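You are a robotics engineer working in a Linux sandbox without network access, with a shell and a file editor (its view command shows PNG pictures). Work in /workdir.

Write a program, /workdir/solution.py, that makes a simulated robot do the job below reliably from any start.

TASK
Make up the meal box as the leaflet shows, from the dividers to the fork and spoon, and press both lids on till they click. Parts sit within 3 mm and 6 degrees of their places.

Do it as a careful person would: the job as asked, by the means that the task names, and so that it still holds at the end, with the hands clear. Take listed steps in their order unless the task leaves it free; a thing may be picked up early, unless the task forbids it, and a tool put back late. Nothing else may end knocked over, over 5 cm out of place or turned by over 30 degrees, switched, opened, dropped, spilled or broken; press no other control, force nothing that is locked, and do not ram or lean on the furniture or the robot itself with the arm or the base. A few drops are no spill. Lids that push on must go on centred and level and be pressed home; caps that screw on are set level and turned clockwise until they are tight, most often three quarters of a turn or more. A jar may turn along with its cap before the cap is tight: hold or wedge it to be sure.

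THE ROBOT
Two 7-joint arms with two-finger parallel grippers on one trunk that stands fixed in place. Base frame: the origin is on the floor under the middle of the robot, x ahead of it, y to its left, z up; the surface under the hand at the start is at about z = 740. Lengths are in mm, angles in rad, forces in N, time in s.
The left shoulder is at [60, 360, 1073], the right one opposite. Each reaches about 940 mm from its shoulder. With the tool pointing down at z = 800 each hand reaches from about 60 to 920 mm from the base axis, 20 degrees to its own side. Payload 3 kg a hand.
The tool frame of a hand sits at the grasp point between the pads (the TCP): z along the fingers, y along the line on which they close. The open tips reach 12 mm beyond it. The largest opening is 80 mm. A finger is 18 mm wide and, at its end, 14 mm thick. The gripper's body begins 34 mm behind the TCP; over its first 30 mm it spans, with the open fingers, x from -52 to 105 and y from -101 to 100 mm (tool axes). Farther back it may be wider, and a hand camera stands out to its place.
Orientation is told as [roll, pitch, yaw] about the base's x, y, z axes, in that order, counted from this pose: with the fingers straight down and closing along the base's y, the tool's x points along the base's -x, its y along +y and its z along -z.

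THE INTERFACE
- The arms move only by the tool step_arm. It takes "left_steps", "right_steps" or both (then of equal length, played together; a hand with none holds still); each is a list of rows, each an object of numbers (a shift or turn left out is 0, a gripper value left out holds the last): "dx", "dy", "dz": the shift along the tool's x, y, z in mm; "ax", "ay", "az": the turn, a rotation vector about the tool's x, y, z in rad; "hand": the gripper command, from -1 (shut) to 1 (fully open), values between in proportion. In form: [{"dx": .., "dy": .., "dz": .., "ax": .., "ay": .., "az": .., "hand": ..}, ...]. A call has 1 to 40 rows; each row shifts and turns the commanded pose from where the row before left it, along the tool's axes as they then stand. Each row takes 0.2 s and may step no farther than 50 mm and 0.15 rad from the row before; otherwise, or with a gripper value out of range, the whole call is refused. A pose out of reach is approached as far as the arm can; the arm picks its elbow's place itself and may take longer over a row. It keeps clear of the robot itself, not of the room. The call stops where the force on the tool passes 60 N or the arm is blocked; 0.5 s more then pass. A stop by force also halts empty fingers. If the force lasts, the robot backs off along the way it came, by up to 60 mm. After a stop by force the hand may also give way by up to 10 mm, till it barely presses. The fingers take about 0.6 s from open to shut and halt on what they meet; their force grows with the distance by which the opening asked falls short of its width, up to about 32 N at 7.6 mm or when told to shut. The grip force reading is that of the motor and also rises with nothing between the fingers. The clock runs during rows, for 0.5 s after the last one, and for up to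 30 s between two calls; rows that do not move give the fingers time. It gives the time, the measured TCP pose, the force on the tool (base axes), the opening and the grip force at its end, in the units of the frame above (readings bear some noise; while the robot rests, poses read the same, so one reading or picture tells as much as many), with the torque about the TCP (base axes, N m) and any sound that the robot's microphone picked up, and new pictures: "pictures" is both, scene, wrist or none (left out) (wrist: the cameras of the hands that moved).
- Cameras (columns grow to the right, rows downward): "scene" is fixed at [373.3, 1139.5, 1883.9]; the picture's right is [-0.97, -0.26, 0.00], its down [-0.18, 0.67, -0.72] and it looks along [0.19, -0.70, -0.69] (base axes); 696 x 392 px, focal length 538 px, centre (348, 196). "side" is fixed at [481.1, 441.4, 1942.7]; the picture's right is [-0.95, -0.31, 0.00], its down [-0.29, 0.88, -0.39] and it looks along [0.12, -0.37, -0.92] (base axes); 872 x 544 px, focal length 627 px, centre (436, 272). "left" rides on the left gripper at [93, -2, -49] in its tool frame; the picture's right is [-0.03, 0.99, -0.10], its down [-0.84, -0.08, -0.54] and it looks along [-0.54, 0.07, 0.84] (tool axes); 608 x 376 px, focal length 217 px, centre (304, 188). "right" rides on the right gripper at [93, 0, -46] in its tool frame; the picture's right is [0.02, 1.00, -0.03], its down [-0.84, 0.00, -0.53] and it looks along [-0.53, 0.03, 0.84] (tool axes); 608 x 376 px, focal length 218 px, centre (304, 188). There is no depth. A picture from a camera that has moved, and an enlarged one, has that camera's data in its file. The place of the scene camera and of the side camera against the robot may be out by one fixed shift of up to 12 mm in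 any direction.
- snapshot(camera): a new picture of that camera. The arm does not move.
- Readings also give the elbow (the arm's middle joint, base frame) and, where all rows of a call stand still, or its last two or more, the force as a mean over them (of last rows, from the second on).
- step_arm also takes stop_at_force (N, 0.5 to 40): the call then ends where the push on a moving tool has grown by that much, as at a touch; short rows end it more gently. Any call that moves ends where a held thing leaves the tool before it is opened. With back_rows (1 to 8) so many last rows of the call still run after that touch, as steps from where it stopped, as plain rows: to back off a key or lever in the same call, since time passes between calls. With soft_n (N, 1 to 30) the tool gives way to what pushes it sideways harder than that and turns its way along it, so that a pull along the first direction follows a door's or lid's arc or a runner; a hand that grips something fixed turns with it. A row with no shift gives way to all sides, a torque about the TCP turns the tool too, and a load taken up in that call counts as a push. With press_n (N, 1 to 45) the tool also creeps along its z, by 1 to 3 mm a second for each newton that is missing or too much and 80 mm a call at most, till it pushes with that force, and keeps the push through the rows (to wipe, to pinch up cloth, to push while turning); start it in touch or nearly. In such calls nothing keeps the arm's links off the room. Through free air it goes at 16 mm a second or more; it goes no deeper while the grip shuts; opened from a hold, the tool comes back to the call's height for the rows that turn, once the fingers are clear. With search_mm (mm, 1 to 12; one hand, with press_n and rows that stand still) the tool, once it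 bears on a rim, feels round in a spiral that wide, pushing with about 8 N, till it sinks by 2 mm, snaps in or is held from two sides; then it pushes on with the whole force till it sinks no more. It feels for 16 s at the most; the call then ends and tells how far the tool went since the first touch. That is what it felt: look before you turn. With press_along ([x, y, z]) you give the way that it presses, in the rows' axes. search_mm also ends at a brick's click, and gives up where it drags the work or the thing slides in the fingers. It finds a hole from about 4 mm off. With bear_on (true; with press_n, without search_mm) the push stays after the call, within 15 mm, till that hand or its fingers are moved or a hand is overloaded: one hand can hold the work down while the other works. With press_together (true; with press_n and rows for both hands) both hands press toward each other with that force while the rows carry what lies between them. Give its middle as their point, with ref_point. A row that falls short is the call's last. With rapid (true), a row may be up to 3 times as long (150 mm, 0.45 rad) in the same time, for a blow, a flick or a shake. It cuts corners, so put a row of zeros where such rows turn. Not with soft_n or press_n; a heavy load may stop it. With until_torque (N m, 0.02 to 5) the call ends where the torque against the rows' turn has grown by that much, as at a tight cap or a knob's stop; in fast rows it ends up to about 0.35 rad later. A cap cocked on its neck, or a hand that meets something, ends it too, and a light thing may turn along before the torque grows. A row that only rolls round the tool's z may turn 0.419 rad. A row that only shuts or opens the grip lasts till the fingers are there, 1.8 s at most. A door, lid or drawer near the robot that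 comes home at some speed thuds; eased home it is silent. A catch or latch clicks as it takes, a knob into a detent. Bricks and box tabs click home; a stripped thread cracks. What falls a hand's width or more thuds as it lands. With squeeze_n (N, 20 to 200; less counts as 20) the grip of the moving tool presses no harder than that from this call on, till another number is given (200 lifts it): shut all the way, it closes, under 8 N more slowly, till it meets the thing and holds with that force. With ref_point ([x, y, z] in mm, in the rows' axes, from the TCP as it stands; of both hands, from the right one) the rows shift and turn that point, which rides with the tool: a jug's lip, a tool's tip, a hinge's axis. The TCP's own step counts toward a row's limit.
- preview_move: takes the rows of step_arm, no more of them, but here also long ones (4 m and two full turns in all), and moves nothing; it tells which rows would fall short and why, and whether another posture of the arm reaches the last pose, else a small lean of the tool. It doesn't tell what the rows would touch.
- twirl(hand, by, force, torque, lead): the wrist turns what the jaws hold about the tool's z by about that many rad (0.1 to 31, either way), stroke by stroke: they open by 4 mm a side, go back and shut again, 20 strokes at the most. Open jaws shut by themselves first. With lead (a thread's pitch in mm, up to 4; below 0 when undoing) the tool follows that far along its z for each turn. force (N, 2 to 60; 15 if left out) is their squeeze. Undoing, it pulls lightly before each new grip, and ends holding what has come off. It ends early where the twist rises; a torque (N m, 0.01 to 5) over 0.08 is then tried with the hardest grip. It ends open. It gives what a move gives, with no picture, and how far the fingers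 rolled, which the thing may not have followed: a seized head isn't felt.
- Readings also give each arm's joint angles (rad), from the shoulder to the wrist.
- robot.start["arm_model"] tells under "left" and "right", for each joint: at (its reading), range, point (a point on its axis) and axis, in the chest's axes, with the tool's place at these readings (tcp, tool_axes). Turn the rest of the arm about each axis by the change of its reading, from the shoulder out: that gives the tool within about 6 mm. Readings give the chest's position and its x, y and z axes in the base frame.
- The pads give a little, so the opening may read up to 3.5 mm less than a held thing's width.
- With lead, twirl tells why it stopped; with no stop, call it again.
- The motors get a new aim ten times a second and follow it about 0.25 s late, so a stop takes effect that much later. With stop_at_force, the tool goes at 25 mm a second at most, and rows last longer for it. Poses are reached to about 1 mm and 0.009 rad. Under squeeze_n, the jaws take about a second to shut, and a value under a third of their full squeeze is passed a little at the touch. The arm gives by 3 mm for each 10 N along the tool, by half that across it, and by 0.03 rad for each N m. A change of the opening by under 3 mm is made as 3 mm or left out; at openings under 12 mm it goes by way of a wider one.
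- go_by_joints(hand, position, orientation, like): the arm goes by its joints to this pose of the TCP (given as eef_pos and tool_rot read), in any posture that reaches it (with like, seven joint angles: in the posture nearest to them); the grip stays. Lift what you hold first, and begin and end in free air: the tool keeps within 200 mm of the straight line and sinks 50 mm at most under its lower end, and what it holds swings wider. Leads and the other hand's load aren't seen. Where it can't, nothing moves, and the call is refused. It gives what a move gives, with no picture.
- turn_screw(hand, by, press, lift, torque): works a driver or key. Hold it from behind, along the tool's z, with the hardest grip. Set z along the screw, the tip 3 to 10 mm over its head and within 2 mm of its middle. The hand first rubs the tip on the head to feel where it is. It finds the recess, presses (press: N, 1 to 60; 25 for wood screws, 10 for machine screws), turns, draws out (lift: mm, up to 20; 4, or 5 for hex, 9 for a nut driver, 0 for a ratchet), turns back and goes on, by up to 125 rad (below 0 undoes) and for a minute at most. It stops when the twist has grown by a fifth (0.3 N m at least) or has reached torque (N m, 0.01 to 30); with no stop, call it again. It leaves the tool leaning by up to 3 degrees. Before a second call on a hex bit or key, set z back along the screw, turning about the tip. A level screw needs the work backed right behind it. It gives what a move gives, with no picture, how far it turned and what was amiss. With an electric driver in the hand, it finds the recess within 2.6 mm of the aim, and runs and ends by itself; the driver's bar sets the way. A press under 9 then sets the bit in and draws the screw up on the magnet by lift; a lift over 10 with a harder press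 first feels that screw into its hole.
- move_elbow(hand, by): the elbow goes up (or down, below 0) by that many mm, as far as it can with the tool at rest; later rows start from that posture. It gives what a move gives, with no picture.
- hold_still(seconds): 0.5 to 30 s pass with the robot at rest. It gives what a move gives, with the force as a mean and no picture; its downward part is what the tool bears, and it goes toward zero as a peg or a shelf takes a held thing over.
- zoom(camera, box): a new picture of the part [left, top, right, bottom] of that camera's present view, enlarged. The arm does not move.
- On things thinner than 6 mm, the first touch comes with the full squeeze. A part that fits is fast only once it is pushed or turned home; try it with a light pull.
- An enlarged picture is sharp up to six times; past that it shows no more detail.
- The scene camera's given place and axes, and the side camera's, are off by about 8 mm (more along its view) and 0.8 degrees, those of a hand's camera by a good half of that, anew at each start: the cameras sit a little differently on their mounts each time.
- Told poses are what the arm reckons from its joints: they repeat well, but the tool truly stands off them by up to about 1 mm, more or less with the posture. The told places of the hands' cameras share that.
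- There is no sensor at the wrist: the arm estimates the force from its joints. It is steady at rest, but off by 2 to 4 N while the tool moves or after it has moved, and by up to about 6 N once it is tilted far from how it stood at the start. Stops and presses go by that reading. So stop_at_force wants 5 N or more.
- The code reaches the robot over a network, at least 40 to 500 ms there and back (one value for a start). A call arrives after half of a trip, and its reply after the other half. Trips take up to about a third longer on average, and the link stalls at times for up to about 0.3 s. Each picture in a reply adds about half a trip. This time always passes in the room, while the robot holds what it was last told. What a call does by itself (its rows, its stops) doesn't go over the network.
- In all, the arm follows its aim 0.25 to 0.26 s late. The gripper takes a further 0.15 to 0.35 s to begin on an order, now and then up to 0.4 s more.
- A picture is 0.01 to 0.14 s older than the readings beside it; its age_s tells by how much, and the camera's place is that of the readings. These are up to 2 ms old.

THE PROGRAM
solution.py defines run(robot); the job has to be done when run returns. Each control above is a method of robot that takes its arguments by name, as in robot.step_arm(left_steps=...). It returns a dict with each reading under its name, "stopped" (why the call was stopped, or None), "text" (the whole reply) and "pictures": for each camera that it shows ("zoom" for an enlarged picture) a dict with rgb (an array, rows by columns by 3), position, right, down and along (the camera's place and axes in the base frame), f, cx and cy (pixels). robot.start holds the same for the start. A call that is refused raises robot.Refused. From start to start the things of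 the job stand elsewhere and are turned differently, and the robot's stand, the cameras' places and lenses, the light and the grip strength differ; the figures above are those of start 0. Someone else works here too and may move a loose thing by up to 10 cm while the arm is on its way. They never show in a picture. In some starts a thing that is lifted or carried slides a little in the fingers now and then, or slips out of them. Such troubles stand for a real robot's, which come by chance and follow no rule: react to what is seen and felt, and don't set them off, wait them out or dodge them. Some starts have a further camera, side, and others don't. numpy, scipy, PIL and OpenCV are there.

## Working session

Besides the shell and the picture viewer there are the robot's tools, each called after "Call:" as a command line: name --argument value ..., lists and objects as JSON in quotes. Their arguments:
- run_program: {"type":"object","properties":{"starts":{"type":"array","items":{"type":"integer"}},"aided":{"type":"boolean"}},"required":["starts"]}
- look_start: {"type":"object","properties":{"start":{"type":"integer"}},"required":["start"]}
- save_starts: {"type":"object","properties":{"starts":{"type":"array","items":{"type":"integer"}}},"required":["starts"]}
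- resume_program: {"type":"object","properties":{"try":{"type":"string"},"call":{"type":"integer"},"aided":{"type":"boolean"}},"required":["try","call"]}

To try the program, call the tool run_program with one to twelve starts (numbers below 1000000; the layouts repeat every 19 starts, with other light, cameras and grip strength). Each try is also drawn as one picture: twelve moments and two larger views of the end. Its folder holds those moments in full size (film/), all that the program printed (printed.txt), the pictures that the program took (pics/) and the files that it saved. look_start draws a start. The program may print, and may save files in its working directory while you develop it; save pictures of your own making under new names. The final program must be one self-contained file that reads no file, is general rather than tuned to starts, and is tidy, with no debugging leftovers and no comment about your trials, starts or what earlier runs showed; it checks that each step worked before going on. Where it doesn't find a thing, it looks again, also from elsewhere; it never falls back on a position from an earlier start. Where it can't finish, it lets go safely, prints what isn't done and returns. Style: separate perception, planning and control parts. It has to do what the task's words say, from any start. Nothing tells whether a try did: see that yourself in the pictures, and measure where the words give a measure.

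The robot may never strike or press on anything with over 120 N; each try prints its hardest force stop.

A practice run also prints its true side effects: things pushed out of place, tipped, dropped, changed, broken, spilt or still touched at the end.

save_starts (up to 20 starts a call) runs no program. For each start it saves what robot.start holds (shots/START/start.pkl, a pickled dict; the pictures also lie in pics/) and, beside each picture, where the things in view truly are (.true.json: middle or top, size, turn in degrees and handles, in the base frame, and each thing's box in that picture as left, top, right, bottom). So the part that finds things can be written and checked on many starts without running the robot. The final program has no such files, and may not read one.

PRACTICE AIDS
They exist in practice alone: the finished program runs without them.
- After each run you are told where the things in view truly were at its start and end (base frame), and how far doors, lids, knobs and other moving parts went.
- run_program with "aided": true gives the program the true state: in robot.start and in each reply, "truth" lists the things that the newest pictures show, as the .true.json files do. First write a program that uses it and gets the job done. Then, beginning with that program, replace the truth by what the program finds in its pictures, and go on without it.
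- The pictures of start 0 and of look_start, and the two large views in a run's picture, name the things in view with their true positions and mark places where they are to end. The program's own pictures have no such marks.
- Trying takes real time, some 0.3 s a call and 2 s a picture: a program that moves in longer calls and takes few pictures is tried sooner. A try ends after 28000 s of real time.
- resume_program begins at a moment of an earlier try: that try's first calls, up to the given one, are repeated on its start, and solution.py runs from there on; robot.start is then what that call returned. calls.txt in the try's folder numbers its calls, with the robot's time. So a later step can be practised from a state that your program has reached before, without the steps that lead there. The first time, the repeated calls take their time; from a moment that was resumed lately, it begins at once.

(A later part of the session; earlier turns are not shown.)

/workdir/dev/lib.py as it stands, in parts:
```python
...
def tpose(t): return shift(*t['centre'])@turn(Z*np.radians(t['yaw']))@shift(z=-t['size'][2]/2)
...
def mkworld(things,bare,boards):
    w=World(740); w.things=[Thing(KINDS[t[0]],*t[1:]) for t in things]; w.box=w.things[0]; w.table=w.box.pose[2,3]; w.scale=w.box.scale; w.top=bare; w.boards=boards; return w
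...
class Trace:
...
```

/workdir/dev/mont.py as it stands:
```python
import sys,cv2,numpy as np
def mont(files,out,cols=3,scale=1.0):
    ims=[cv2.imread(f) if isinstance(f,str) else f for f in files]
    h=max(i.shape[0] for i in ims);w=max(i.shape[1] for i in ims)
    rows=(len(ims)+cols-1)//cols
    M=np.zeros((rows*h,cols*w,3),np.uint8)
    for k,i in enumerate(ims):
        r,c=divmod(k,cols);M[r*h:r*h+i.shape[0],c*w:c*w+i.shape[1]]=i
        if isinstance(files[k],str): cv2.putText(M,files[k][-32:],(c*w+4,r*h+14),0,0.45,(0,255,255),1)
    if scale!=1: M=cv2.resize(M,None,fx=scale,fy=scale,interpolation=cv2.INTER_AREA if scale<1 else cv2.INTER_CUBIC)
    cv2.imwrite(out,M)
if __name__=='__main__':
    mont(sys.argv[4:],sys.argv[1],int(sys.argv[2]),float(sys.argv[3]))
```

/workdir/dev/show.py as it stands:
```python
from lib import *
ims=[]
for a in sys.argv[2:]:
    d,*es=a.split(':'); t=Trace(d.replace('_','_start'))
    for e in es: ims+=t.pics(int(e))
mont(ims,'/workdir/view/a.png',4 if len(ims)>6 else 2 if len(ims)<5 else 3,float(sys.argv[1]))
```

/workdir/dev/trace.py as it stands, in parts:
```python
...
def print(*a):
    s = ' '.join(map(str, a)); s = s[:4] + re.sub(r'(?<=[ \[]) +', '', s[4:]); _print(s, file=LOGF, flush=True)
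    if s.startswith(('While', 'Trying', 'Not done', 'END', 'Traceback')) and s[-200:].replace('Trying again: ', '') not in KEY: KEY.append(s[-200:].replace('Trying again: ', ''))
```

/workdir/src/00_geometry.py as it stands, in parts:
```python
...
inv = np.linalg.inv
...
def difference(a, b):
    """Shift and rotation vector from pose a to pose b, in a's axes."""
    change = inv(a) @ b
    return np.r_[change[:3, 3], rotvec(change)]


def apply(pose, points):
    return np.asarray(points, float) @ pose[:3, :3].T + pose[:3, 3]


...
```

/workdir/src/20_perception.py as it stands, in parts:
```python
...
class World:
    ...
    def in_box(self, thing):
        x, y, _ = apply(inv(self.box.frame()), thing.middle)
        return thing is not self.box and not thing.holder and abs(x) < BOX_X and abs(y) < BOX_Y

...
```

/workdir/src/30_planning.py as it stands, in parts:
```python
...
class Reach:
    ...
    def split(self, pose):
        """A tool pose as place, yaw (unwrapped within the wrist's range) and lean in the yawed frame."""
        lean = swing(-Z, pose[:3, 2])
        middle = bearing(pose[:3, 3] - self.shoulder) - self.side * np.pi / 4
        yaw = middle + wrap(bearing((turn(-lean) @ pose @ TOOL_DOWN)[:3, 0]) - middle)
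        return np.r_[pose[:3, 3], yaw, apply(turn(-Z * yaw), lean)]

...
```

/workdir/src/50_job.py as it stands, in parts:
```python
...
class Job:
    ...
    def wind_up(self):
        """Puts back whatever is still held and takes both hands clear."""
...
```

Call:
run_program --starts '[5,8,9,10,11,12,13,14,15,16,17,18]' --aided true

```text
start 5: the program ran to its end; ended at 1190 s after 604 calls; force stops 0; side effects: none; picture: runs/014_start5/film.png
truly, at the start (base frame, mm): meal box middle [807.0, -132.0, 752.0], turned 144.0 degrees; long divider middle [915.0, 180.0, 758.0], turned 52.0 degrees; short divider middle [814.0, 94.0, 758.0], turned 83.0 degrees; short divider middle [752.0, 116.0, 758.0], turned 94.0 degrees; rice tub middle [618.0, 182.0, 768.0], turned 139.0 degrees; stew tub middle [630.0, 64.0, 768.0], turned -171.0 degrees; sauce pot middle [616.0, 277.0, 763.0], turned -87.0 degrees; takeaway fork middle [646.0, -435.0, 759.0], turned 84.0 degrees; takeaway spoon middle [563.0, -322.0, 744.0], turned 56.0 degrees; sauce pot lid middle [777.0, 323.0, 743.0], turned -179.0 degrees; meal box lid middle [793.0, -394.0, 774.0], turned -13.0 degrees; divider board middle [749.0, 155.0, 745.0], turned -98.0 degrees; meal lid board middle [715.0, -442.0, 745.0], turned -96.0 degrees
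truly, at the end (base frame, mm): meal box middle [651.0, -130.0, 752.0], turned 73.0 degrees; long divider middle [667.0, -135.0, 753.0], turned -107.0 degrees; short divider middle [607.0, -148.0, 753.0], turned -17.0 degrees; short divider middle [624.0, -91.0, 753.0], turned 163.0 degrees; rice tub middle [599.0, -181.0, 763.0], turned 74.0 degrees; stew tub middle [632.0, -57.0, 763.0], turned -107.0 degrees; sauce pot middle [616.0, -120.0, 758.0], turned -179.0 degrees; takeaway fork middle [691.0, -140.0, 746.0], turned 75.0 degrees; takeaway spoon middle [728.0, -151.0, 752.0], turned 76.0 degrees; sauce pot lid middle [616.0, -120.0, 775.0], turned -136.0 degrees; meal box lid middle [796.0, -396.0, 774.0], turned -13.0 degrees; meal lid board middle [719.0, -444.0, 745.0], turned -96.0 degrees
the pot lid is not where it was.
the pot lid does not go into its seat.
the left arm did not get through (it fell short).
the fingers did not close on the spoon.
the fingers met something on the way to the spoon.
the fingers met something beside the spoon.
the spoon slipped out of the fingers.
the spoon is nowhere to be seen.
the spoon is not where it was.
Not done: spoon, box lid; repeated attempts did not succeed.
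END t 1189.4 calls 604 views 206 cpu 72

start 8: the program ran to its end; ended at 1002 s after 460 calls; force stops 0; side effects: none; picture: runs/014_start8/film.png
truly, at the start (base frame, mm): meal box middle [799.0, -57.0, 752.0], turned -95.0 degrees; long divider middle [859.0, 241.0, 759.0], turned 94.0 degrees; short divider middle [793.0, 176.0, 759.0], turned 95.0 degrees; short divider middle [735.0, 195.0, 759.0], turned 86.0 degrees; rice tub middle [580.0, 117.0, 769.0], turned 177.0 degrees; stew tub middle [674.0, 179.0, 769.0], turned 1.0 degrees; sauce pot middle [566.0, 267.0, 764.0], turned 5.0 degrees; takeaway fork middle [662.0, -349.0, 758.0], turned 103.0 degrees; takeaway spoon middle [601.0, -301.0, 757.0], turned 98.0 degrees; sauce pot lid middle [668.0, 388.0, 742.0], turned -131.0 degrees; meal box lid middle [861.0, -293.0, 774.0], turned 3.0 degrees; divider board middle [714.0, 231.0, 745.0], turned -86.0 degrees; meal lid board middle [735.0, -341.0, 744.0], turned -89.0 degrees
truly, at the end (base frame, mm): meal box middle [677.0, -61.0, 752.0], turned 6.0 degrees; long divider middle [679.0, -79.0, 753.0], turned -174.0 degrees; short divider middle [641.0, -26.0, 753.0], turned 96.0 degrees; short divider middle [705.0, -19.0, 753.0], turned -84.0 degrees; rice tub middle [605.0, -30.0, 764.0], turned -174.0 degrees; stew tub middle [741.0, -16.0, 764.0], turned 6.0 degrees; sauce pot middle [671.0, -23.0, 758.0], turned 10.0 degrees; takeaway fork middle [681.0, -98.0, 746.0], turned 6.0 degrees; takeaway spoon middle [687.0, -136.0, 746.0], turned 8.0 degrees; sauce pot lid middle [671.0, -23.0, 777.0], turned -51.0 degrees; meal box lid middle [861.0, -293.0, 774.0], turned 3.0 degrees; meal lid board middle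 [735.0, -341.0, 744.0], turned -89.0 degrees; divider board middle [714.0, 231.0, 745.0], turned -86.0 degrees
the sauce pot is not where it was.
the fingers met something on the way to the spoon.
there is no way to take the spoon.
Not done: spoon, box lid; repeated attempts did not succeed.
END t 1001.3 calls 460 views 151 cpu 127

start 9: the program ran to its end; ended at 708 s after 400 calls; force stops 0; side effects: none; picture: runs/014_start9/film.png
truly, at the start (base frame, mm): meal box middle [769.0, -125.0, 763.0], turned 131.0 degrees; long divider middle [898.0, 174.0, 769.0], turned 82.0 degrees; short divider middle [853.0, 112.0, 769.0], turned 85.0 degrees; short divider middle [791.0, 142.0, 769.0], turned 82.0 degrees; rice tub middle [719.0, 184.0, 779.0], turned -147.0 degrees; stew tub middle [594.0, 78.0, 777.0], turned 44.0 degrees; sauce pot middle [809.0, 339.0, 765.0], turned 44.0 degrees; takeaway fork middle [581.0, -406.0, 771.0], turned -89.0 degrees; takeaway spoon middle [511.0, -401.0, 767.0], turned 70.0 degrees; sauce pot lid middle [725.0, 359.0, 754.0], turned -30.0 degrees; meal box lid middle [725.0, -471.0, 786.0], turned -19.0 degrees; meal lid board middle [651.0, -415.0, 756.0], turned -91.0 degrees
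truly, at the end (base frame, mm): meal box middle [711.0, -104.0, 763.0], turned 62.0 degrees; long divider middle [725.0, -112.0, 764.0], turned 62.0 degrees; short divider middle [664.0, -113.0, 764.0], turned 152.0 degrees; short divider middle [692.0, -60.0, 764.0], turned 152.0 degrees; rice tub middle [648.0, -143.0, 774.0], turned -118.0 degrees; stew tub middle [709.0, -30.0, 774.0], turned 62.0 degrees; sauce pot middle [677.0, -86.0, 769.0], turned 90.0 degrees; takeaway fork middle [741.0, -119.0, 758.0], turned 62.0 degrees; takeaway spoon middle [773.0, -136.0, 758.0], turned 63.0 degrees; sauce pot lid middle [677.0, -86.0, 787.0], turned -61.0 degrees; meal box lid middle [711.0, -104.0, 802.0], turned 62.0 degrees; meal lid board middle [651.0, -415.0, 756.0], turned -91.0 degrees
the fingers met something on the way to the spoon.
END t 707.5 calls 400 views 130 cpu 55

start 10: the program ran to its end; ended at 1111 s after 493 calls; force stops 0; side effects: none; picture: runs/014_start10/film.png
truly, at the start (base frame, mm): meal box middle [782.0, 130.0, 761.0], turned 32.0 degrees; long divider middle [762.0, 485.0, 768.0], turned -154.0 degrees; short divider middle [737.0, 391.0, 768.0], turned 105.0 degrees; short divider middle [704.0, 372.0, 768.0], turned 110.0 degrees; rice tub middle [520.0, 292.0, 778.0], turned -140.0 degrees; stew tub middle [568.0, 381.0, 778.0], turned 90.0 degrees; sauce pot middle [652.0, 507.0, 773.0], turned 64.0 degrees; takeaway fork middle [748.0, -162.0, 766.0], turned -97.0 degrees; takeaway spoon middle [642.0, -155.0, 759.0], turned -113.0 degrees; sauce pot lid middle [550.0, 502.0, 762.0], turned -106.0 degrees; meal box lid middle [916.0, -147.0, 784.0], turned 175.0 degrees; divider board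 middle [639.0, 411.0, 754.0], turned -74.0 degrees; meal lid board middle [800.0, -157.0, 754.0], turned -82.0 degrees
truly, at the end (base frame, mm): meal box middle [685.0, 97.0, 761.0], turned 22.0 degrees; long divider middle [691.0, 81.0, 763.0], turned -157.0 degrees; short divider middle [699.0, 144.0, 763.0], turned 112.0 degrees; short divider middle [641.0, 121.0, 763.0], turned 112.0 degrees; rice tub middle [609.0, 105.0, 773.0], turned -157.0 degrees; stew tub middle [731.0, 156.0, 773.0], turned 22.0 degrees; sauce pot middle [670.0, 131.0, 768.0], turned 72.0 degrees; takeaway fork middle [698.0, 63.0, 756.0], turned 23.0 degrees; takeaway spoon middle [714.0, 30.0, 756.0], turned 23.0 degrees; sauce pot lid middle [669.0, 131.0, 787.0], turned -100.0 degrees; meal box lid middle [916.0, -147.0, 784.0], turned 175.0 degrees; divider board middle [639.0, 411.0, 754.0], turned -74.0 degrees
the fingers met something on the way to the spoon.
there is no way to take the spoon.
Not done: spoon, box lid; repeated attempts did not succeed.
END t 1110.9 calls 493 views 159 cpu 128

start 11: the program ran to its end; ended at 748 s after 382 calls; force stops 0; side effects: meal pot broken; picture: runs/014_start11/film.png
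truly, at the start (base frame, mm): meal box middle [818.0, -140.0, 746.0], turned 3.0 degrees; long divider middle [883.0, 135.0, 752.0], turned -52.0 degrees; short divider middle [828.0, 67.0, 752.0], turned 70.0 degrees; short divider middle [773.0, 99.0, 752.0], turned 73.0 degrees; rice tub middle [702.0, 159.0, 761.0], turned 76.0 degrees; stew tub middle [601.0, 18.0, 753.0], turned -51.0 degrees; sauce pot middle [771.0, 241.0, 756.0], turned -30.0 degrees; takeaway fork middle [634.0, -488.0, 756.0], turned 88.0 degrees; takeaway spoon middle [547.0, -551.0, 749.0], turned 54.0 degrees; sauce pot lid middle [617.0, 247.0, 745.0], turned -34.0 degrees; meal box lid middle [794.0, -463.0, 769.0], turned -47.0 degrees; divider board middle [754.0, 151.0, 740.0], turned -107.0 degrees; meal lid board middle [704.0, -488.0, 741.0], turned -92.0 degrees
truly, at the end (base frame, mm): meal box middle [639.0, -140.0, 746.0], turned -7.0 degrees; long divider middle [638.0, -156.0, 747.0], turned -7.0 degrees; short divider middle [615.0, -103.0, 747.0], turned -97.0 degrees; short divider middle [672.0, -109.0, 747.0], turned -97.0 degrees; rice tub middle [583.0, -98.0, 756.0], turned -7.0 degrees; stew tub middle [704.0, -113.0, 756.0], turned -7.0 degrees; sauce pot middle [771.0, 251.0, 756.0], turned -35.0 degrees; takeaway fork middle [634.0, -488.0, 756.0], turned 88.0 degrees; takeaway spoon middle [547.0, -551.0, 749.0], turned 54.0 degrees; sauce pot lid middle [617.0, 247.0, 744.0], turned -34.0 degrees; meal box lid middle [794.0, -463.0, 769.0], turned -47.0 degrees; meal lid board middle [704.0, -488.0, 741.0], turned -92.0 degrees
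the fingers did not close on the sauce pot.
the sauce pot is not where it was.
Not done: sauce pot, pot lid, fork, spoon, box lid; repeated attempts did not succeed.
END t 747.5 calls 382 views 132 cpu 56

start 12: the program ran to its end; ended at 1470 s after 847 calls; force stops 0; side effects: none; picture: runs/014_start12/film.png
truly, at the start (base frame, mm): meal box middle [820.0, 125.0, 760.0], turned -33.0 degrees; long divider middle [800.0, 425.0, 766.0], turned 108.0 degrees; short divider middle [767.0, 368.0, 766.0], turned 108.0 degrees; short divider middle [697.0, 339.0, 766.0], turned 109.0 degrees; rice tub middle [585.0, 338.0, 775.0], turned -114.0 degrees; stew tub middle [569.0, 237.0, 775.0], turned -129.0 degrees; sauce pot middle [698.0, 492.0, 770.0], turned -91.0 degrees; takeaway fork middle [771.0, -264.0, 766.0], turned -97.0 degrees; takeaway spoon middle [718.0, -232.0, 765.0], turned 103.0 degrees; sauce pot lid middle [612.0, 499.0, 757.0], turned -75.0 degrees; meal box lid middle [929.0, -329.0, 781.0], turned 156.0 degrees
truly, at the end (base frame, mm): meal box middle [709.0, 89.0, 760.0], turned -39.0 degrees; long divider middle [699.0, 77.0, 761.0], turned 141.0 degrees; short divider middle [754.0, 99.0, 761.0], turned 51.0 degrees; short divider middle [709.0, 135.0, 761.0], turned -129.0 degrees; rice tub middle [685.0, 154.0, 770.0], turned -38.0 degrees; stew tub middle [779.0, 80.0, 770.0], turned -39.0 degrees; sauce pot middle [731.0, 116.0, 765.0], turned -111.0 degrees; takeaway fork middle [688.0, 63.0, 755.0], turned -38.0 degrees; takeaway spoon middle [668.0, 34.0, 754.0], turned -37.0 degrees; sauce pot lid middle [731.0, 116.0, 782.0], turned -69.0 degrees; meal box lid middle [929.0, -329.0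, 781.0], turned 156.0 degrees; divider board middle [674.0, 383.0, 753.0], turned -72.0 degrees
the long divider does not go into its seat.
the short divider does not go into its seat.
the left arm did not get through (it fell short).
the short divider is not where it was.
the pot lid does not go into its seat.
the right arm did not get through (it fell short).
the fingers met something on the way to the spoon.
there is no way to take the spoon.
Not done: spoon, box lid; repeated attempts did not succeed.
END t 1469.8 calls 847 views 305 cpu 160

start 13: the program ran to its end; ended at 1050 s after 626 calls; force stops 0; side effects: none; picture: runs/014_start13/film.png
truly, at the start (base frame, mm): meal box middle [760.0, -25.0, 760.0], turned 108.0 degrees; long divider middle [890.0, 308.0, 767.0], turned 77.0 degrees; short divider middle [833.0, 210.0, 767.0], turned 93.0 degrees; short divider middle [764.0, 213.0, 767.0], turned 94.0 degrees; rice tub middle [614.0, 254.0, 777.0], turned 101.0 degrees; stew tub middle [563.0, 146.0, 777.0], turned 119.0 degrees; sauce pot middle [777.0, 368.0, 771.0], turned 123.0 degrees; takeaway fork middle [625.0, -358.0, 769.0], turned 94.0 degrees; takeaway spoon middle [568.0, -301.0, 761.0], turned 102.0 degrees; sauce pot lid middle [674.0, 436.0, 750.0], turned 86.0 degrees; meal box lid middle [834.0, -297.0, 783.0], turned 48.0 degrees; meal lid board middle [705.0, -349.0, 753.0], turned -84.0 degrees
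truly, at the end (base frame, mm): meal box middle [680.0, -44.0, 760.0], turned 108.0 degrees; long divider middle [891.0, 308.0, 767.0], turned 78.0 degrees; short divider middle [833.0, 210.0, 767.0], turned 93.0 degrees; short divider middle [764.0, 213.0, 767.0], turned 94.0 degrees; rice tub middle [614.0, 254.0, 777.0], turned 101.0 degrees; stew tub middle [563.0, 146.0, 777.0], turned 119.0 degrees; sauce pot middle [777.0, 368.0, 771.0], turned 123.0 degrees; takeaway fork middle [625.0, -358.0, 769.0], turned 94.0 degrees; takeaway spoon middle [568.0, -301.0, 761.0], turned 102.0 degrees; sauce pot lid middle [674.0, 436.0, 750.0], turned 86.0 degrees; meal box lid middle [834.0, -297.0, 783.0], turned 48.0 degrees; meal lid board middle [705.0, -349.0, 753.0], turned -84.0 degrees; divider board middle [723.0, 258.0, 753.0], turned -86.0 degrees
the long divider does not go into its seat.
the left arm did not get through (it fell short).
the right arm did not get through (it fell short).
Not done: long divider, short divider, short divider, rice tub, stew tub, sauce pot, pot lid, fork, spoon, box lid; repeated attempts did not succeed.
While taking the hands clear, the left arm did not get through (it fell short).
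END t 1049.4 calls 626 views 250 cpu 53

start 14: the program ran to its end; ended at 889 s after 485 calls; force stops 0; side effects: none; picture: runs/014_start14/film.png
truly, at the start (base frame, mm): meal box middle [780.0, -85.0, 745.0], turned -3.0 degrees; long divider middle [887.0, 297.0, 752.0], turned 93.0 degrees; short divider middle [842.0, 251.0, 752.0], turned 93.0 degrees; short divider middle [775.0, 261.0, 752.0], turned 81.0 degrees; rice tub middle [615.0, 377.0, 761.0], turned -136.0 degrees; stew tub middle [657.0, 147.0, 757.0], turned 82.0 degrees; sauce pot middle [810.0, 372.0, 756.0], turned -103.0 degrees; takeaway fork middle [723.0, -374.0, 753.0], turned -82.0 degrees; takeaway spoon middle [640.0, -442.0, 742.0], turned -71.0 degrees; sauce pot lid middle [689.0, 365.0, 746.0], turned 52.0 degrees; meal box lid middle [926.0, -394.0, 767.0], turned -180.0 degrees; divider board middle [758.0, 290.0, 739.0], turned -87.0 degrees; meal lid board middle [802.0, -375.0, 739.0], turned -85.0 degrees
truly, at the end (base frame, mm): meal box middle [698.0, -64.0, 745.0], turned -4.0 degrees; long divider middle [697.0, -80.0, 747.0], turned -4.0 degrees; short divider middle [729.0, -32.0, 747.0], turned 87.0 degrees; short divider middle [672.0, -28.0, 747.0], turned -94.0 degrees; rice tub middle [640.0, -25.0, 756.0], turned 176.0 degrees; stew tub middle [761.0, -34.0, 756.0], turned 177.0 degrees; sauce pot middle [699.0, -29.0, 751.0], turned -106.0 degrees; takeaway fork middle [697.0, -96.0, 741.0], turned -3.0 degrees; takeaway spoon middle [695.0, -130.0, 740.0], turned -3.0 degrees; sauce pot lid middle [699.0, -29.0, 768.0], turned 49.0 degrees; meal box lid middle [698.0, -64.0, 781.0], turned 176.0 degrees; meal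 lid board middle [799.0, -378.0, 739.0], turned -85.0 degrees; divider board middle [758.0, 290.0, 739.0], turned -87.0 degrees
the box is not where it was.
the fingers met something on the way to the spoon.
the right arm did not get through (it fell short).
END t 888.8 calls 485 views 160 cpu 67

start 15: the program ran to its end; ended at 1101 s after 597 calls; force stops 0; side effects: none; picture: runs/014_start15/film.png
truly, at the start (base frame, mm): meal box middle [745.0, 16.0, 759.0], turned -153.0 degrees; long divider middle [861.0, 355.0, 766.0], turned 108.0 degrees; short divider middle [844.0, 282.0, 766.0], turned 109.0 degrees; short divider middle [764.0, 273.0, 766.0], turned 114.0 degrees; rice tub middle [613.0, 172.0, 775.0], turned -61.0 degrees; stew tub middle [656.0, 280.0, 775.0], turned -86.0 degrees; sauce pot middle [584.0, 418.0, 761.0], turned 11.0 degrees; takeaway fork middle [663.0, -304.0, 769.0], turned -102.0 degrees; takeaway spoon middle [607.0, -296.0, 769.0], turned -98.0 degrees; sauce pot lid middle [716.0, 434.0, 759.0], turned -25.0 degrees; meal box lid middle [843.0, -320.0, 783.0], turned -75.0 degrees; meal lid board middle [728.0, -313.0, 753.0], turned -98.0 degrees
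truly, at the end (base frame, mm): meal box middle [675.0, 8.0, 759.0], turned -164.0 degrees; long divider middle [671.0, 24.0, 760.0], turned -164.0 degrees; short divider middle [657.0, -36.0, 760.0], turned 106.0 degrees; short divider middle [715.0, -19.0, 760.0], turned 106.0 degrees; rice tub middle [748.0, -11.0, 770.0], turned 17.0 degrees; stew tub middle [624.0, -45.0, 770.0], turned -164.0 degrees; sauce pot middle [685.0, -29.0, 765.0], turned 29.0 degrees; takeaway fork middle [667.0, 40.0, 754.0], turned -164.0 degrees; takeaway spoon middle [656.0, 75.0, 754.0], turned -162.0 degrees; sauce pot lid middle [685.0, -29.0, 783.0], turned -21.0 degrees; meal box lid middle [843.0, -320.0, 783.0], turned -75.0 degrees; meal lid board middle [728.0, -313.0, 753.0], turned -98.0 degrees; divider board middle [730.0, 313.0, 752.0], turned -72.0 degrees
the sauce pot is not where it was.
the fingers met something on the way to the fork.
the fingers met something on the way to the rice tub.
there is no way to take the fork.
there is no way to take the short divider.
Not done: box lid; repeated attempts did not succeed.
END t 1100.5 calls 597 views 222 cpu 156

start 16: the program ran to its end; ended at 1112 s after 554 calls; force stops 0; side effects: none; picture: runs/014_start16/film.png
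truly, at the start (base frame, mm): meal box middle [800.0, 33.0, 750.0], turned 12.0 degrees; long divider middle [790.0, 357.0, 757.0], turned 17.0 degrees; short divider middle [807.0, 278.0, 757.0], turned 99.0 degrees; short divider middle [736.0, 259.0, 757.0], turned 103.0 degrees; rice tub middle [620.0, 193.0, 767.0], turned 15.0 degrees; stew tub middle [601.0, 303.0, 767.0], turned 91.0 degrees; sauce pot middle [601.0, 370.0, 762.0], turned 76.0 degrees; takeaway fork middle [678.0, -229.0, 760.0], turned -103.0 degrees; takeaway spoon middle [571.0, -200.0, 742.0], turned -100.0 degrees; sauce pot lid middle [520.0, 444.0, 741.0], turned -30.0 degrees; meal box lid middle [840.0, -320.0, 774.0], turned -52.0 degrees; divider board middle [710.0, 311.0, 743.0], turned -81.0 degrees; meal lid board middle [750.0, -245.0, 744.0], turned -103.0 degrees
truly, at the end (base frame, mm): meal box middle [714.0, 21.0, 750.0], turned 1.0 degrees; long divider middle [715.0, 3.0, 752.0], turned 0.0 degrees; short divider middle [746.0, 60.0, 752.0], turned 91.0 degrees; short divider middle [683.0, 59.0, 752.0], turned 91.0 degrees; rice tub middle [648.0, 59.0, 762.0], turned 1.0 degrees; stew tub middle [601.0, 303.0, 767.0], turned 91.0 degrees; sauce pot middle [601.0, 370.0, 762.0], turned 76.0 degrees; takeaway fork middle [678.0, -229.0, 760.0], turned -103.0 degrees; takeaway spoon middle [571.0, -200.0, 742.0], turned -100.0 degrees; sauce pot lid middle [520.0, 444.0, 741.0], turned -30.0 degrees; meal box lid middle [840.0, -320.0, 774.0], turned -52.0 degrees; divider board middle [710.0, 311.0, 743.0], turned -81.0 degrees; meal lid board middle [750.0, -245.0, 744.0], turned -103.0 degrees
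the box is not where it was.
the rice tub slipped out of the fingers.
the rice tub is nowhere to be seen.
the rice tub is not where it was.
Not done: rice tub, stew tub, sauce pot, pot lid, fork, spoon, box lid; repeated attempts did not succeed.
END t 1111.3 calls 554 views 195 cpu 91

start 17: the program ran to its end; ended at 894 s after 638 calls; force stops 0; side effects: none; picture: runs/014_start17/film.png
truly, at the start (base frame, mm): meal box middle [754.0, -52.0, 757.0], turned -83.0 degrees; long divider middle [839.0, 458.0, 761.0], turned 98.0 degrees; short divider middle [819.0, 265.0, 763.0], turned 76.0 degrees; short divider middle [776.0, 294.0, 763.0], turned 70.0 degrees; rice tub middle [697.0, 308.0, 772.0], turned 97.0 degrees; stew tub middle [596.0, 200.0, 768.0], turned -12.0 degrees; sauce pot middle [754.0, 420.0, 767.0], turned -51.0 degrees; takeaway fork middle [650.0, -307.0, 763.0], turned -81.0 degrees; takeaway spoon middle [853.0, -186.0, 747.0], turned 153.0 degrees; sauce pot lid middle [612.0, 421.0, 754.0], turned 127.0 degrees; meal box lid middle [797.0, -404.0, 779.0], turned -86.0 degrees; meal lid board middle [734.0, -318.0, 752.0], turned -95.0 degrees; divider board middle [764.0, 324.0, 751.0], turned -96.0 degrees
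truly, at the end (base frame, mm): meal box middle [695.0, -17.0, 757.0], turned -82.0 degrees; long divider middle [838.0, 445.0, 762.0], turned 99.0 degrees; short divider middle [819.0, 265.0, 763.0], turned 76.0 degrees; short divider middle [776.0, 294.0, 763.0], turned 70.0 degrees; rice tub middle [697.0, 308.0, 772.0], turned 97.0 degrees; stew tub middle [596.0, 200.0, 768.0], turned -12.0 degrees; sauce pot middle [754.0, 420.0, 767.0], turned -51.0 degrees; takeaway fork middle [650.0, -307.0, 763.0], turned -81.0 degrees; takeaway spoon middle [853.0, -186.0, 747.0], turned 153.0 degrees; sauce pot lid middle [612.0, 421.0, 754.0], turned 127.0 degrees; meal box lid middle [797.0, -404.0, 779.0], turned -86.0 degrees; meal lid board middle [734.0, -318.0, 752.0], turned -95.0 degrees; divider board middle [764.0, 324.0, 751.0], turned -96.0 degrees
the long divider does not go into its seat.
the left arm did not get through (it fell short).
Not done: long divider, short divider, short divider, rice tub, stew tub, sauce pot, pot lid, fork, spoon, box lid; repeated attempts did not succeed.
END t 893.5 calls 638 views 264 cpu 133

start 18: the program ran to its end; ended at 790 s after 395 calls; force stops 0; side effects: none; picture: runs/014_start18/film.png
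truly, at the start (base frame, mm): meal box middle [762.0, 123.0, 763.0], turned 5.0 degrees; long divider middle [764.0, 451.0, 769.0], turned -58.0 degrees; short divider middle [730.0, 366.0, 769.0], turned 96.0 degrees; short divider middle [692.0, 340.0, 769.0], turned 101.0 degrees; rice tub middle [530.0, 384.0, 778.0], turned 161.0 degrees; stew tub middle [591.0, 290.0, 778.0], turned -160.0 degrees; sauce pot middle [664.0, 557.0, 765.0], turned -57.0 degrees; takeaway fork middle [668.0, -237.0, 773.0], turned -62.0 degrees; takeaway spoon middle [600.0, -263.0, 769.0], turned 102.0 degrees; sauce pot lid middle [569.0, 558.0, 755.0], turned 127.0 degrees; meal box lid middle [849.0, -115.0, 784.0], turned 150.0 degrees; divider board middle [666.0, 380.0, 757.0], turned -82.0 degrees; meal lid board middle [737.0, -205.0, 758.0], turned -64.0 degrees
truly, at the end (base frame, mm): meal box middle [685.0, 117.0, 763.0], turned 5.0 degrees; long divider middle [686.0, 102.0, 764.0], turned 5.0 degrees; short divider middle [655.0, 149.0, 764.0], turned 95.0 degrees; short divider middle [710.0, 154.0, 764.0], turned 95.0 degrees; rice tub middle [624.0, 146.0, 773.0], turned 5.0 degrees; stew tub middle [741.0, 156.0, 773.0], turned -175.0 degrees; sauce pot middle [682.0, 151.0, 769.0], turned -54.0 degrees; takeaway fork middle [691.0, 86.0, 758.0], turned 5.0 degrees; takeaway spoon middle [600.0, -263.0, 769.0], turned 102.0 degrees; sauce pot lid middle [682.0, 151.0, 785.0], turned 132.0 degrees; meal box lid middle [849.0, -115.0, 784.0], turned 150.0 degrees; divider board middle [666.0, 380.0, 757.0], turned -82.0 degrees; meal lid board middle [737.0, -205.0, 758.0], turned -64.0 degrees
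the fingers met something on the way to the fork.
there is no way to take the fork.
Not done: fork, spoon, box lid; repeated attempts did not succeed.
END t 790.3 calls 395 views 134 cpu 130
```

```bash
cd /workdir
for s in 8 10; do echo == $s; awk '/take spoon/{f=1} f' runs/014_start$s/trace.txt | grep -v "JOINTS\|missing\|measure box" | head -26 | cut -c1-150; done; for s in 12 18 9 14; do echo == $s; grep "MISFIT \(spoon\|fork\)\|push \|Trying" runs/014_start$s/trace.txt | awk '/fork/{f=1} f' | head -9| cut -c1-100; done
```

```text
== 8
#326 take spoon[600.6 -301.5 758. ] 200.00
   pick right [6.4 0. 19.2] z[0.0, 0.0, -1.0] open 20 cost 3.0
   #330 r stop_8 z770.7 F[0 1 0] g20.2 
   #331 r squee200 z770.8 F[0 1 0] g8.5 
#332 put right
  E75 measure_load spoon(held) -> True d[0.2 -0.2 -1.1 -0.6 1.7 -0. ] | spoon:50/50,56/117,100/119,100/119
  E76 match_up spoon(held) box[674.9 -55.7 751.2] -> d[0.1 0. -0.2 0.1 0.1 -0. ] d[0. -0.1 0. -0. -0. -0. ] | spoon:53/49,55/116,99/119,99/119 box:71/
   #340 r stop_8 z798.4 F[1 0 0] g8.5 
   #341 r stop_8 z793.2 F[1 1 0] g8.5 
   #342 r stop_8 z764.1 F[1 2 0] g8.5 
   #343 r stop_8 z760.6 F[1 2 2] g8.5 
   lowered to -0.0 [-0. 0.1 0. 0.2 0. 0.5]
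   #344 r squee200 z759.5 F[1 1 1] g12.4 
  E78 measure spoon[682.1 -128.2 746.5] -> True d[2.3 3.8 0.3 -1.9 -1.1 -0.5] | spoon:90/109,91/119
MISFIT spoon [2.2 4.9 0.2] [-2. -1. -1.]
#350 push spoon[682.1 -128.2 746.5]
   #354 r stop_8 z782.2 F[2 1 1] g41.9 
   #355 r stop_8 z754.6 F[0 3 0] g41.9 
   lowered to -0.7 [0.1 0. 0.7 0.1 -0.3 0.2]
  E80 measure spoon[683.3 -134.7 745.7] -> True d[-0.4 -6.1 -1. 3.7 -1.9 2.3] | spoon:91/95,58/102
MISFIT spoon [1.6 -1.6 -0.6] [1.6 -2.9 1.4]
#362 take spoon[683.3 -134.7 745.7] 200.00
   pick right [6.4 2.6 22. ] z[-0.15, -0.15, -0.98] open 26 cost 23.7
   #366 r stop_8 z776.7 F[1 1 4] g25.9 touch 
Trying again: the fingers met something on the way to the spoon.
  E83 measure spoon[684.1 -135.3 746.6] -> True d[2.9 -1.3 0.9 -2.1 1.6 0.8] | spoon:96/105,86/115
== 10
#333 take spoon[641.2 -156. 759.7] 200.00
   pick right [6.3 0. 19. ] z[0.0, 0.0, -1.0] open 20 cost 5.0
   #338 r stop_8 z771.9 F[0 0 1] g20.4 
   #339 r squee200 z772.2 F[0 0 1] g8.5 
#340 put right
  E76 measure_load spoon(held) -> True d[0. -0.1 0.2 -0.1 0.6 0.2] | spoon:58/43,66/120,98/86,98/102
  E77 match_up spoon(held) box[686. 105.9 760.8] -> d[0. -0. 0.1 -0. 0. 0. ] d[-0. -0. -0. -0. 0. 0.1] | spoon:60/42,60/122,99/87,97/101 box:52/170,63
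   #348 r stop_8 z806.9 F[1 0 1] g8.5 
   #349 r stop_8 z800.8 F[0 0 0] g8.5 
   #350 r stop_8 z772.0 F[1 0 2] g8.5 
   #351 r stop_8 z770.0 F[2 0 4] g8.5 
   lowered to 0.8 [0.4 -0.6 -0.8 -0. 0.2 -0. ]
   #352 r squee200 z769.0 F[2 3 3] g11.8 
  E79 measure spoon[714.5 41.2 756.7] -> True d[7.2 -0.1 -0.1 -1.4 -1.3 0.9] | spoon:89/118,82/120
MISFIT spoon [7.5 1.9 0.7] [-1.5 -1.5 1. ]
#358 take spoon[714.5 41.2 756.7] 200.00
   pick left [6.3 0. 19.9] z[-0.15, 0.0, -0.99] open 14 cost 13.3
   #363 l stop_8 z788.9 F[1 0 3] g14.1 touch 
Trying again: the fingers met something on the way to the spoon.
  E82 measure spoon[712.6 42.7 756.3] -> True d[-1. 0.5 -0.3 -0.7 0.4 -0.5] | spoon:89/87,84/129
MISFIT spoon [6.6 2.4 0.3] [-2.2 -1.1 0.5]
#368 take spoon[712.6 42.7 756.3] 200.00
   pick left [-14.6 0. 16.7] z[-0.15, 0.0, -0.99] open 16 cost 17.2
   #373 l stop_8 z770.7 F[-1 1 4] g15.5 touch 
Trying again: the fingers met something on the way to the spoon.
  E85 measure spoon[713.3 42.3 756. ] -> True d[0.6 -0.2 -0.3 -0.2 -0. 0.1] | spoon:89/88,91/124
== 12
MISFIT fork [-0.9 -4.7 0.7] [0. -0.8 -0.3]
#694 push fork[684.8 61.6 755.6]
MISFIT fork [-1.1 -0. 0.1] [1.2 -0.7 0.3]
MISFIT spoon [1. 4.4 0.3] [-0.6 -1.7 0.7]
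#734 push spoon[670. 40.4 755.2]
MISFIT spoon [1.9 -2.6 0.9] [-0.8 -1.1 1.8]
Trying again: the fingers met something on the way to the spoon.
MISFIT spoon [1.8 -2.9 -0.1] [-1. -1.8 2. ]
Trying again: the fingers met something on the way to the spoon.
== 18
MISFIT fork [1.4 -8.7 0.6] [-0. -0.9 -1.1]
#293 push fork[689.3 77.6 758.4]
MISFIT fork [2.4 1.4 -0.4] [0.6 -0.7 -0.5]
Trying again: the fingers met something on the way to the fork.
MISFIT fork [2.3 1.3 0.5] [0.2 -0.9 -0.4]
Trying again: the fingers met something on the way to the fork.
MISFIT fork [2.2 1.4 0.7] [-0.2 -0.8 -0.4]
Trying again: the fingers met something on the way to the fork.
MISFIT fork [2.3 1.3 0.2] [0.3 -0.7 -0.5]
== 9
MISFIT fork [0.1 -7.9 0.1] [-0.8 -0.8 -0.8]
#294 push fork[744.2 -124. 758.2]
MISFIT fork [-0.4 -0.1 0.4] [-0.7 -0.6 -0.3]
MISFIT spoon [0.7 3.5 -0.4] [-3.5 -0.9 -0.4]
#334 push spoon[766.4 -135.2 757.7]
MISFIT spoon [1.7 -1.2 -0.2] [-2.4 -1.4 1.2]
MISFIT fork [0.2 1. -0.2] [1.1 -1.1 -0.1]
MISFIT spoon [1.8 -1.4 -0.8] [-1.2 -2.2 1.1]
MISFIT spoon [1.9 -1.4 -0.7] [-1.1 -2. 1.1]
== 14
MISFIT fork [1.6 -7.5 -0. ] [0.3 -0.7 -0.3]
#358 push fork[694.9 -101.5 740.6]
MISFIT fork [1.6 0.2 0. ] [0.4 -0.7 0.7]
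Trying again: the fingers met something on the way to the spoon.
MISFIT spoon [0.9 3.6 0.2] [-1.5 -1.1 -0.1]
#407 push spoon[692.9 -125.4 740.8]
MISFIT spoon [1.9 -1. 0.3] [-1.4 -1.1 0.9]
MISFIT fork [1.6 1.1 0.3] [0.6 -0.7 0.8]
MISFIT spoon [1.9 -1. 0.5] [-0.9 -1. 1.2]
```

```bash
cd /workdir && cat > dev/t_truth.py <<'E'
from lib import *
SEAT={'fork':(0,-35),'spoon':(0,-68)}
for d in sorted(glob.glob('/workdir/runs/'+sys.argv[1])):
    t=Trace(d)
    for i,e in enumerate(t.ev):
        if e['name']=='measure' and (nm:=e['after'][e['args'][0][1]][0]) in SEAT:
            w=mkworld(e['after'],t.top,t.boards); th=w.things[e['args'][0][1]]
            if not w.in_box(th): continue
            tr={x['name']:x for x in t.views[e['args'][1][1][-1]][5]}
            if 'takeaway '+nm not in tr: continue
            b=tpose(tr['meal box']); c=apply(inv(b),tr['takeaway '+nm]['centre']); m=apply(inv(w.box.pose),th.middle)
            s=np.multiply(SEAT[nm],w.scale); key=(nm,tuple(c.round(0)))
            if key==globals().get('last'): continue
            last=key
            print(d.split('start')[1],i,nm,'true',(c[:2]-s).round(1),'err',(m-c).round(1),'boxerr',(difference(b,w.box.pose)*[1,1,1,57,57,57])[[0,1,2,5]].round(1))
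print(tr['meal box'])
E
python3 dev/t_truth.py '014_*' | sed 's/  */ /g' | head -70
```

```text
10 66 fork true [-4.1 -6.3] err [-0.3 -0.9 0.7] boxerr [-0.5 -1.2 -0.4 -0.4]
10 71 fork true [ 0.2 -5.6] err [-0.7 0.1 0.1] boxerr [-0.5 0.1 -0.4 0.5]
10 73 fork true [-0.1 -1.2] err [-0.7 0.1 0.1] boxerr [-0.5 0.5 -0.4 0.5]
10 79 spoon true [6.8 2.4] err [ 0.7 -0.5 1. ] boxerr [-0.3 -1.7 -0.4 0.2]
10 82 spoon true [7.2 3.3] err [-0.6 -1. 0.7] boxerr [-0.3 0.8 -0.4 0.4]
10 85 spoon true [7.7 2. ] err [-0.5 0.1 0.4] boxerr [-0.4 0.4 -0.4 0.4]
10 90 spoon true [0.2 7.3] err [ 0.2 -1.3 0.3] boxerr [-0.6 1. -0.4 0.2]
10 92 spoon true [ 0.9 -1.6] err [ 0.8 -0.6 -1.2] boxerr [-0.5 1.1 -0.4 0.2]
10 101 spoon true [ 1.8 -2. ] err [-0.5 -0.3 -0.9] boxerr [ 0.2 0.4 -0.4 0.4]
12 147 fork true [-0.5 -4.8] err [-0.3 0.1 1.4] boxerr [ 0.3 -0.5 -0.8 0.2]
12 149 fork true [-0.1 -0.6] err [-1. 0.6 0.7] boxerr [ 0.5 -0.7 -0.8 0.2]
12 155 spoon true [1.3 4.5] err [-0.3 -0.1 1.9] boxerr [ 0.5 -0.3 -0.8 0.2]
12 157 spoon true [ 2. -2.7] err [-0. 0.1 2.5] boxerr [ 0.7 -0.4 -0.8 0.2]
12 169 spoon true [ 2.7 -2. ] err [-0.9 -0.9 1.4] boxerr [ 0.3 -0.7 -0.8 0.3]
12 178 spoon true [ 2. -2.7] err [ 0.2 -0.2 1.4] boxerr [-0. -0.6 -0.8 0.4]
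12 181 spoon true [ 2.7 -2. ] err [-1. -0.1 1.3] boxerr [ 0.3 -1.2 -0.8 0.6]
14 80 fork true [ 1.9 -8.5] err [-0.4 1. -0.6] boxerr [ 0.4 -0.5 0.2 -0.2]
14 82 fork true [ 2.4 -0.5] err [-0.8 0.6 -0.5] boxerr [ 0.6 -0.3 0.2 -0.2]
14 90 spoon true [1.3 2.9] err [-0.4 0.7 0.6] boxerr [ 0.3 -0.1 0.2 0. ]
14 92 spoon true [ 1.6 -1.1] err [0.3 0.1 0.7] boxerr [ 0.3 -0. 0.2 -0. ]
14 101 fork true [2.3 0.5] err [-0.7 0.6 -0.2] boxerr [ 0.4 -0.4 0.2 -0.1]
14 102 spoon true [ 1.6 -1.1] err [0.3 0.1 0.9] boxerr [ 0.4 -0.4 0.2 -0.1]
14 113 fork true [2.3 0.5] err [-0.9 0.5 -0.1] boxerr [ 0.4 -0.2 0.2 0. ]
14 114 spoon true [ 1.6 -1.1] err [0. 0. 0.8] boxerr [ 0.4 -0.2 0.2 0. ]
15 74 fork true [ 0.4 -3.1] err [-1.7 -0.8 0.7] boxerr [-0.2 -0. -0.6 0.5]
15 76 fork true [-0.7 0.3] err [-1.3 -0.2 0.7] boxerr [-0. 0. -0.6 0.5]
15 82 spoon true [-0.5 5.6] err [-0.6 -0.6 0.6] boxerr [ 0.2 0.1 -0.6 0.3]
15 84 spoon true [ 0.8 -1. ] err [-0.6 -0.6 0.7] boxerr [ 0.1 0. -0.6 0.3]
15 93 fork true [-0.2 2.2] err [-1.9 -0.6 0.9] boxerr [ 0.3 -0.4 -0.6 0.2]
15 94 spoon true [ 0.8 -1. ] err [-1.2 -0.4 1.2] boxerr [ 0.3 -0.4 -0.6 0.2]
15 96 fork true [-0.2 2.2] err [-2.1 -0.1 1.1] boxerr [ 0.3 -0.6 -0.6 0.3]
15 99 spoon true [ 0.8 -1. ] err [-0.9 -0. 1.2] boxerr [ 0.3 -0. -0.6 0.3]
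15 106 fork true [-0.2 2.2] err [-1.7 -0.3 0.9] boxerr [ 0.3 -0. -0.6 0.3]
15 107 spoon true [ 0.8 -1. ] err [-0.9 -0. 1.2] boxerr [ 0.3 -0. -0.6 0.3]
15 111 fork true [-0.2 2.2] err [-1.9 -0.2 0.7] boxerr [ 0.3 -0.3 -0.6 0.3]
15 114 spoon true [-0.2 -0.8] err [-0.2 -0. 1.1] boxerr [ 0.6 -0.3 -0.6 0.2]
15 121 fork true [-0.2 2.2] err [-1.8 -0.1 1. ] boxerr [ 0.6 -0.3 -0.6 0.2]
15 122 spoon true [-0.2 -0.8] err [-0.2 -0. 1.1] boxerr [ 0.6 -0.3 -0.6 0.2]
15 124 fork true [-0.2 2.2] err [-1.6 -0.1 0.7] boxerr [ 0.3 -0.2 -0.6 0.3]
15 127 spoon true [-0.2 -0.8] err [-0. 0. 0.6] boxerr [ 0.1 -0. -0.6 0.2]
15 134 fork true [-0.2 2.2] err [-1.4 0. 0.7] boxerr [ 0.1 -0. -0.6 0.2]
15 135 spoon true [-0.2 -0.8] err [-0. 0. 0.6] boxerr [ 0.1 -0. -0.6 0.2]
15 137 fork true [-0.2 2.2] err [-1.6 0.1 0.8] boxerr [ 0.1 -0.2 -0.6 0.2]
15 140 spoon true [-0.2 -0.8] err [-0.1 -0.3 1.2] boxerr [ 0.1 0. -0.6 0.2]
15 147 fork true [-0.2 2.2] err [-1.6 -0.3 0.9] boxerr [ 0.1 0. -0.6 0.2]
15 148 spoon true [-0.2 -0.8] err [-0.1 -0.3 1.2] boxerr [ 0.1 0. -0.6 0.2]
15 154 fork true [-0.2 2.2] err [-2. -0.1 0.8] boxerr [ 0. 0. -0.6 0.2]
15 157 spoon true [-0.2 -0.8] err [7.3 0. 0.5] boxerr [-7.3 0.1 -0.6 0.2]
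15 164 fork true [-1.1 2.5] err [ 6.7 -0.3 0.5] boxerr [-7.3 0.1 -0.6 0.2]
15 165 spoon true [-0.2 -0.8] err [7.4 0. 0.5] boxerr [-7.3 0.1 -0.6 0.2]
15 181 fork true [-1.1 2.5] err [-2.6 -0.3 1.1] boxerr [ 2. -0.5 -0.6 0.2]
15 182 spoon true [-0.2 -0.8] err [-2.7 -0.2 1.4] boxerr [ 2. -0.5 -0.6 0.2]
15 190 fork true [-1.1 2.5] err [-0.4 -0.2 1. ] boxerr [ 0.3 -0.4 -0.6 0.2]
15 193 spoon true [-0.2 -0.8] err [ 0.1 -0.3 1. ] boxerr [-0.1 0.4 -0.6 0.2]
15 200 fork true [-1.1 2.5] err [-0.7 -0.6 0.8] boxerr [-0.1 0.4 -0.6 0.2]
15 201 spoon true [-0.2 -0.8] err [ 0.1 -0.3 1. ] boxerr [-0.1 0.4 -0.6 0.2]
15 203 fork true [-1.1 2.5] err [-0.9 -0.5 0.8] boxerr [-0.2 0.3 -0.6 0.2]
15 206 spoon true [-0.2 -0.8] err [-0.3 -0.4 0.7] boxerr [ 0.1 0.6 -0.6 0.1]
15 213 fork true [-1.1 2.5] err [-0.4 -0.7 0.4] boxerr [ 0.1 0.6 -0.6 0.1]
15 214 spoon true [-0.2 -0.8] err [-0.3 -0.4 0.7] boxerr [ 0.1 0.6 -0.6 0.1]
15 218 fork true [-1.1 2.5] err [-0.4 -0.4 0.8] boxerr [-0.3 0.1 -0.6 0.2]
15 220 spoon true [-0.2 -0.8] err [ 0.1 -0.1 0.6] boxerr [-0.3 0.2 -0.6 0.2]
15 227 fork true [-1.1 2.5] err [-0.3 -0.4 0.5] boxerr [-0.3 0.2 -0.6 0.2]
15 228 spoon true [-0.2 -0.8] err [ 0.1 -0.1 0.5] boxerr [-0.3 0.2 -0.6 0.2]
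15 230 fork true [-1.1 2.5] err [-0.4 -0.2 0.9] boxerr [-0.2 0. -0.6 0.2]
15 232 spoon true [-0.2 -0.8] err [-0.2 0.2 0.6] boxerr [ 0. -0.1 -0.6 0.1]
15 239 fork true [-1.1 2.5] err [-1. -0.1 0.5] boxerr [ 0. -0.1 -0.6 0.1]
15 240 spoon true [-0.2 -0.8] err [-0.2 0.2 0.6] boxerr [ 0. -0.1 -0.6 0.1]
15 244 fork true [-1.1 2.5] err [-0.7 -0.4 0.9] boxerr [-0.2 0.2 -0.6 0.2]
15 246 spoon true [-0.2 -0.8] err [ 0.3 -0.5 1.4] boxerr [-0.1 0.4 -0.6 0.2]
```

```bash
cd /workdir && python3 dev/show.py 1.0 014_15:156:92 014_10:78 ; grep -h "E156 \|E92 " runs/014_start15/trace.txt | cut -c1-150; grep -h "E78 " runs/014_start10/trace.txt | cut -c1-150
```

```text
  E92 measure pot lid[684.9 -28.2 782.6] -> True d[0.4 -0.1 0.7 0.9 -0.4 0.3] | pot l:91/53,100/41
  E156 measure box[682.1 9.9 758.6] -> True d[-7.3 0.1 0. 0. 0. -0. ] | box:1/152,60/172
  E78 measure box[681.4 102.3 760.8] -> True d[-5.6 -1.4 -0. -0. -0. -1.3] | box:36/171,59/192
```

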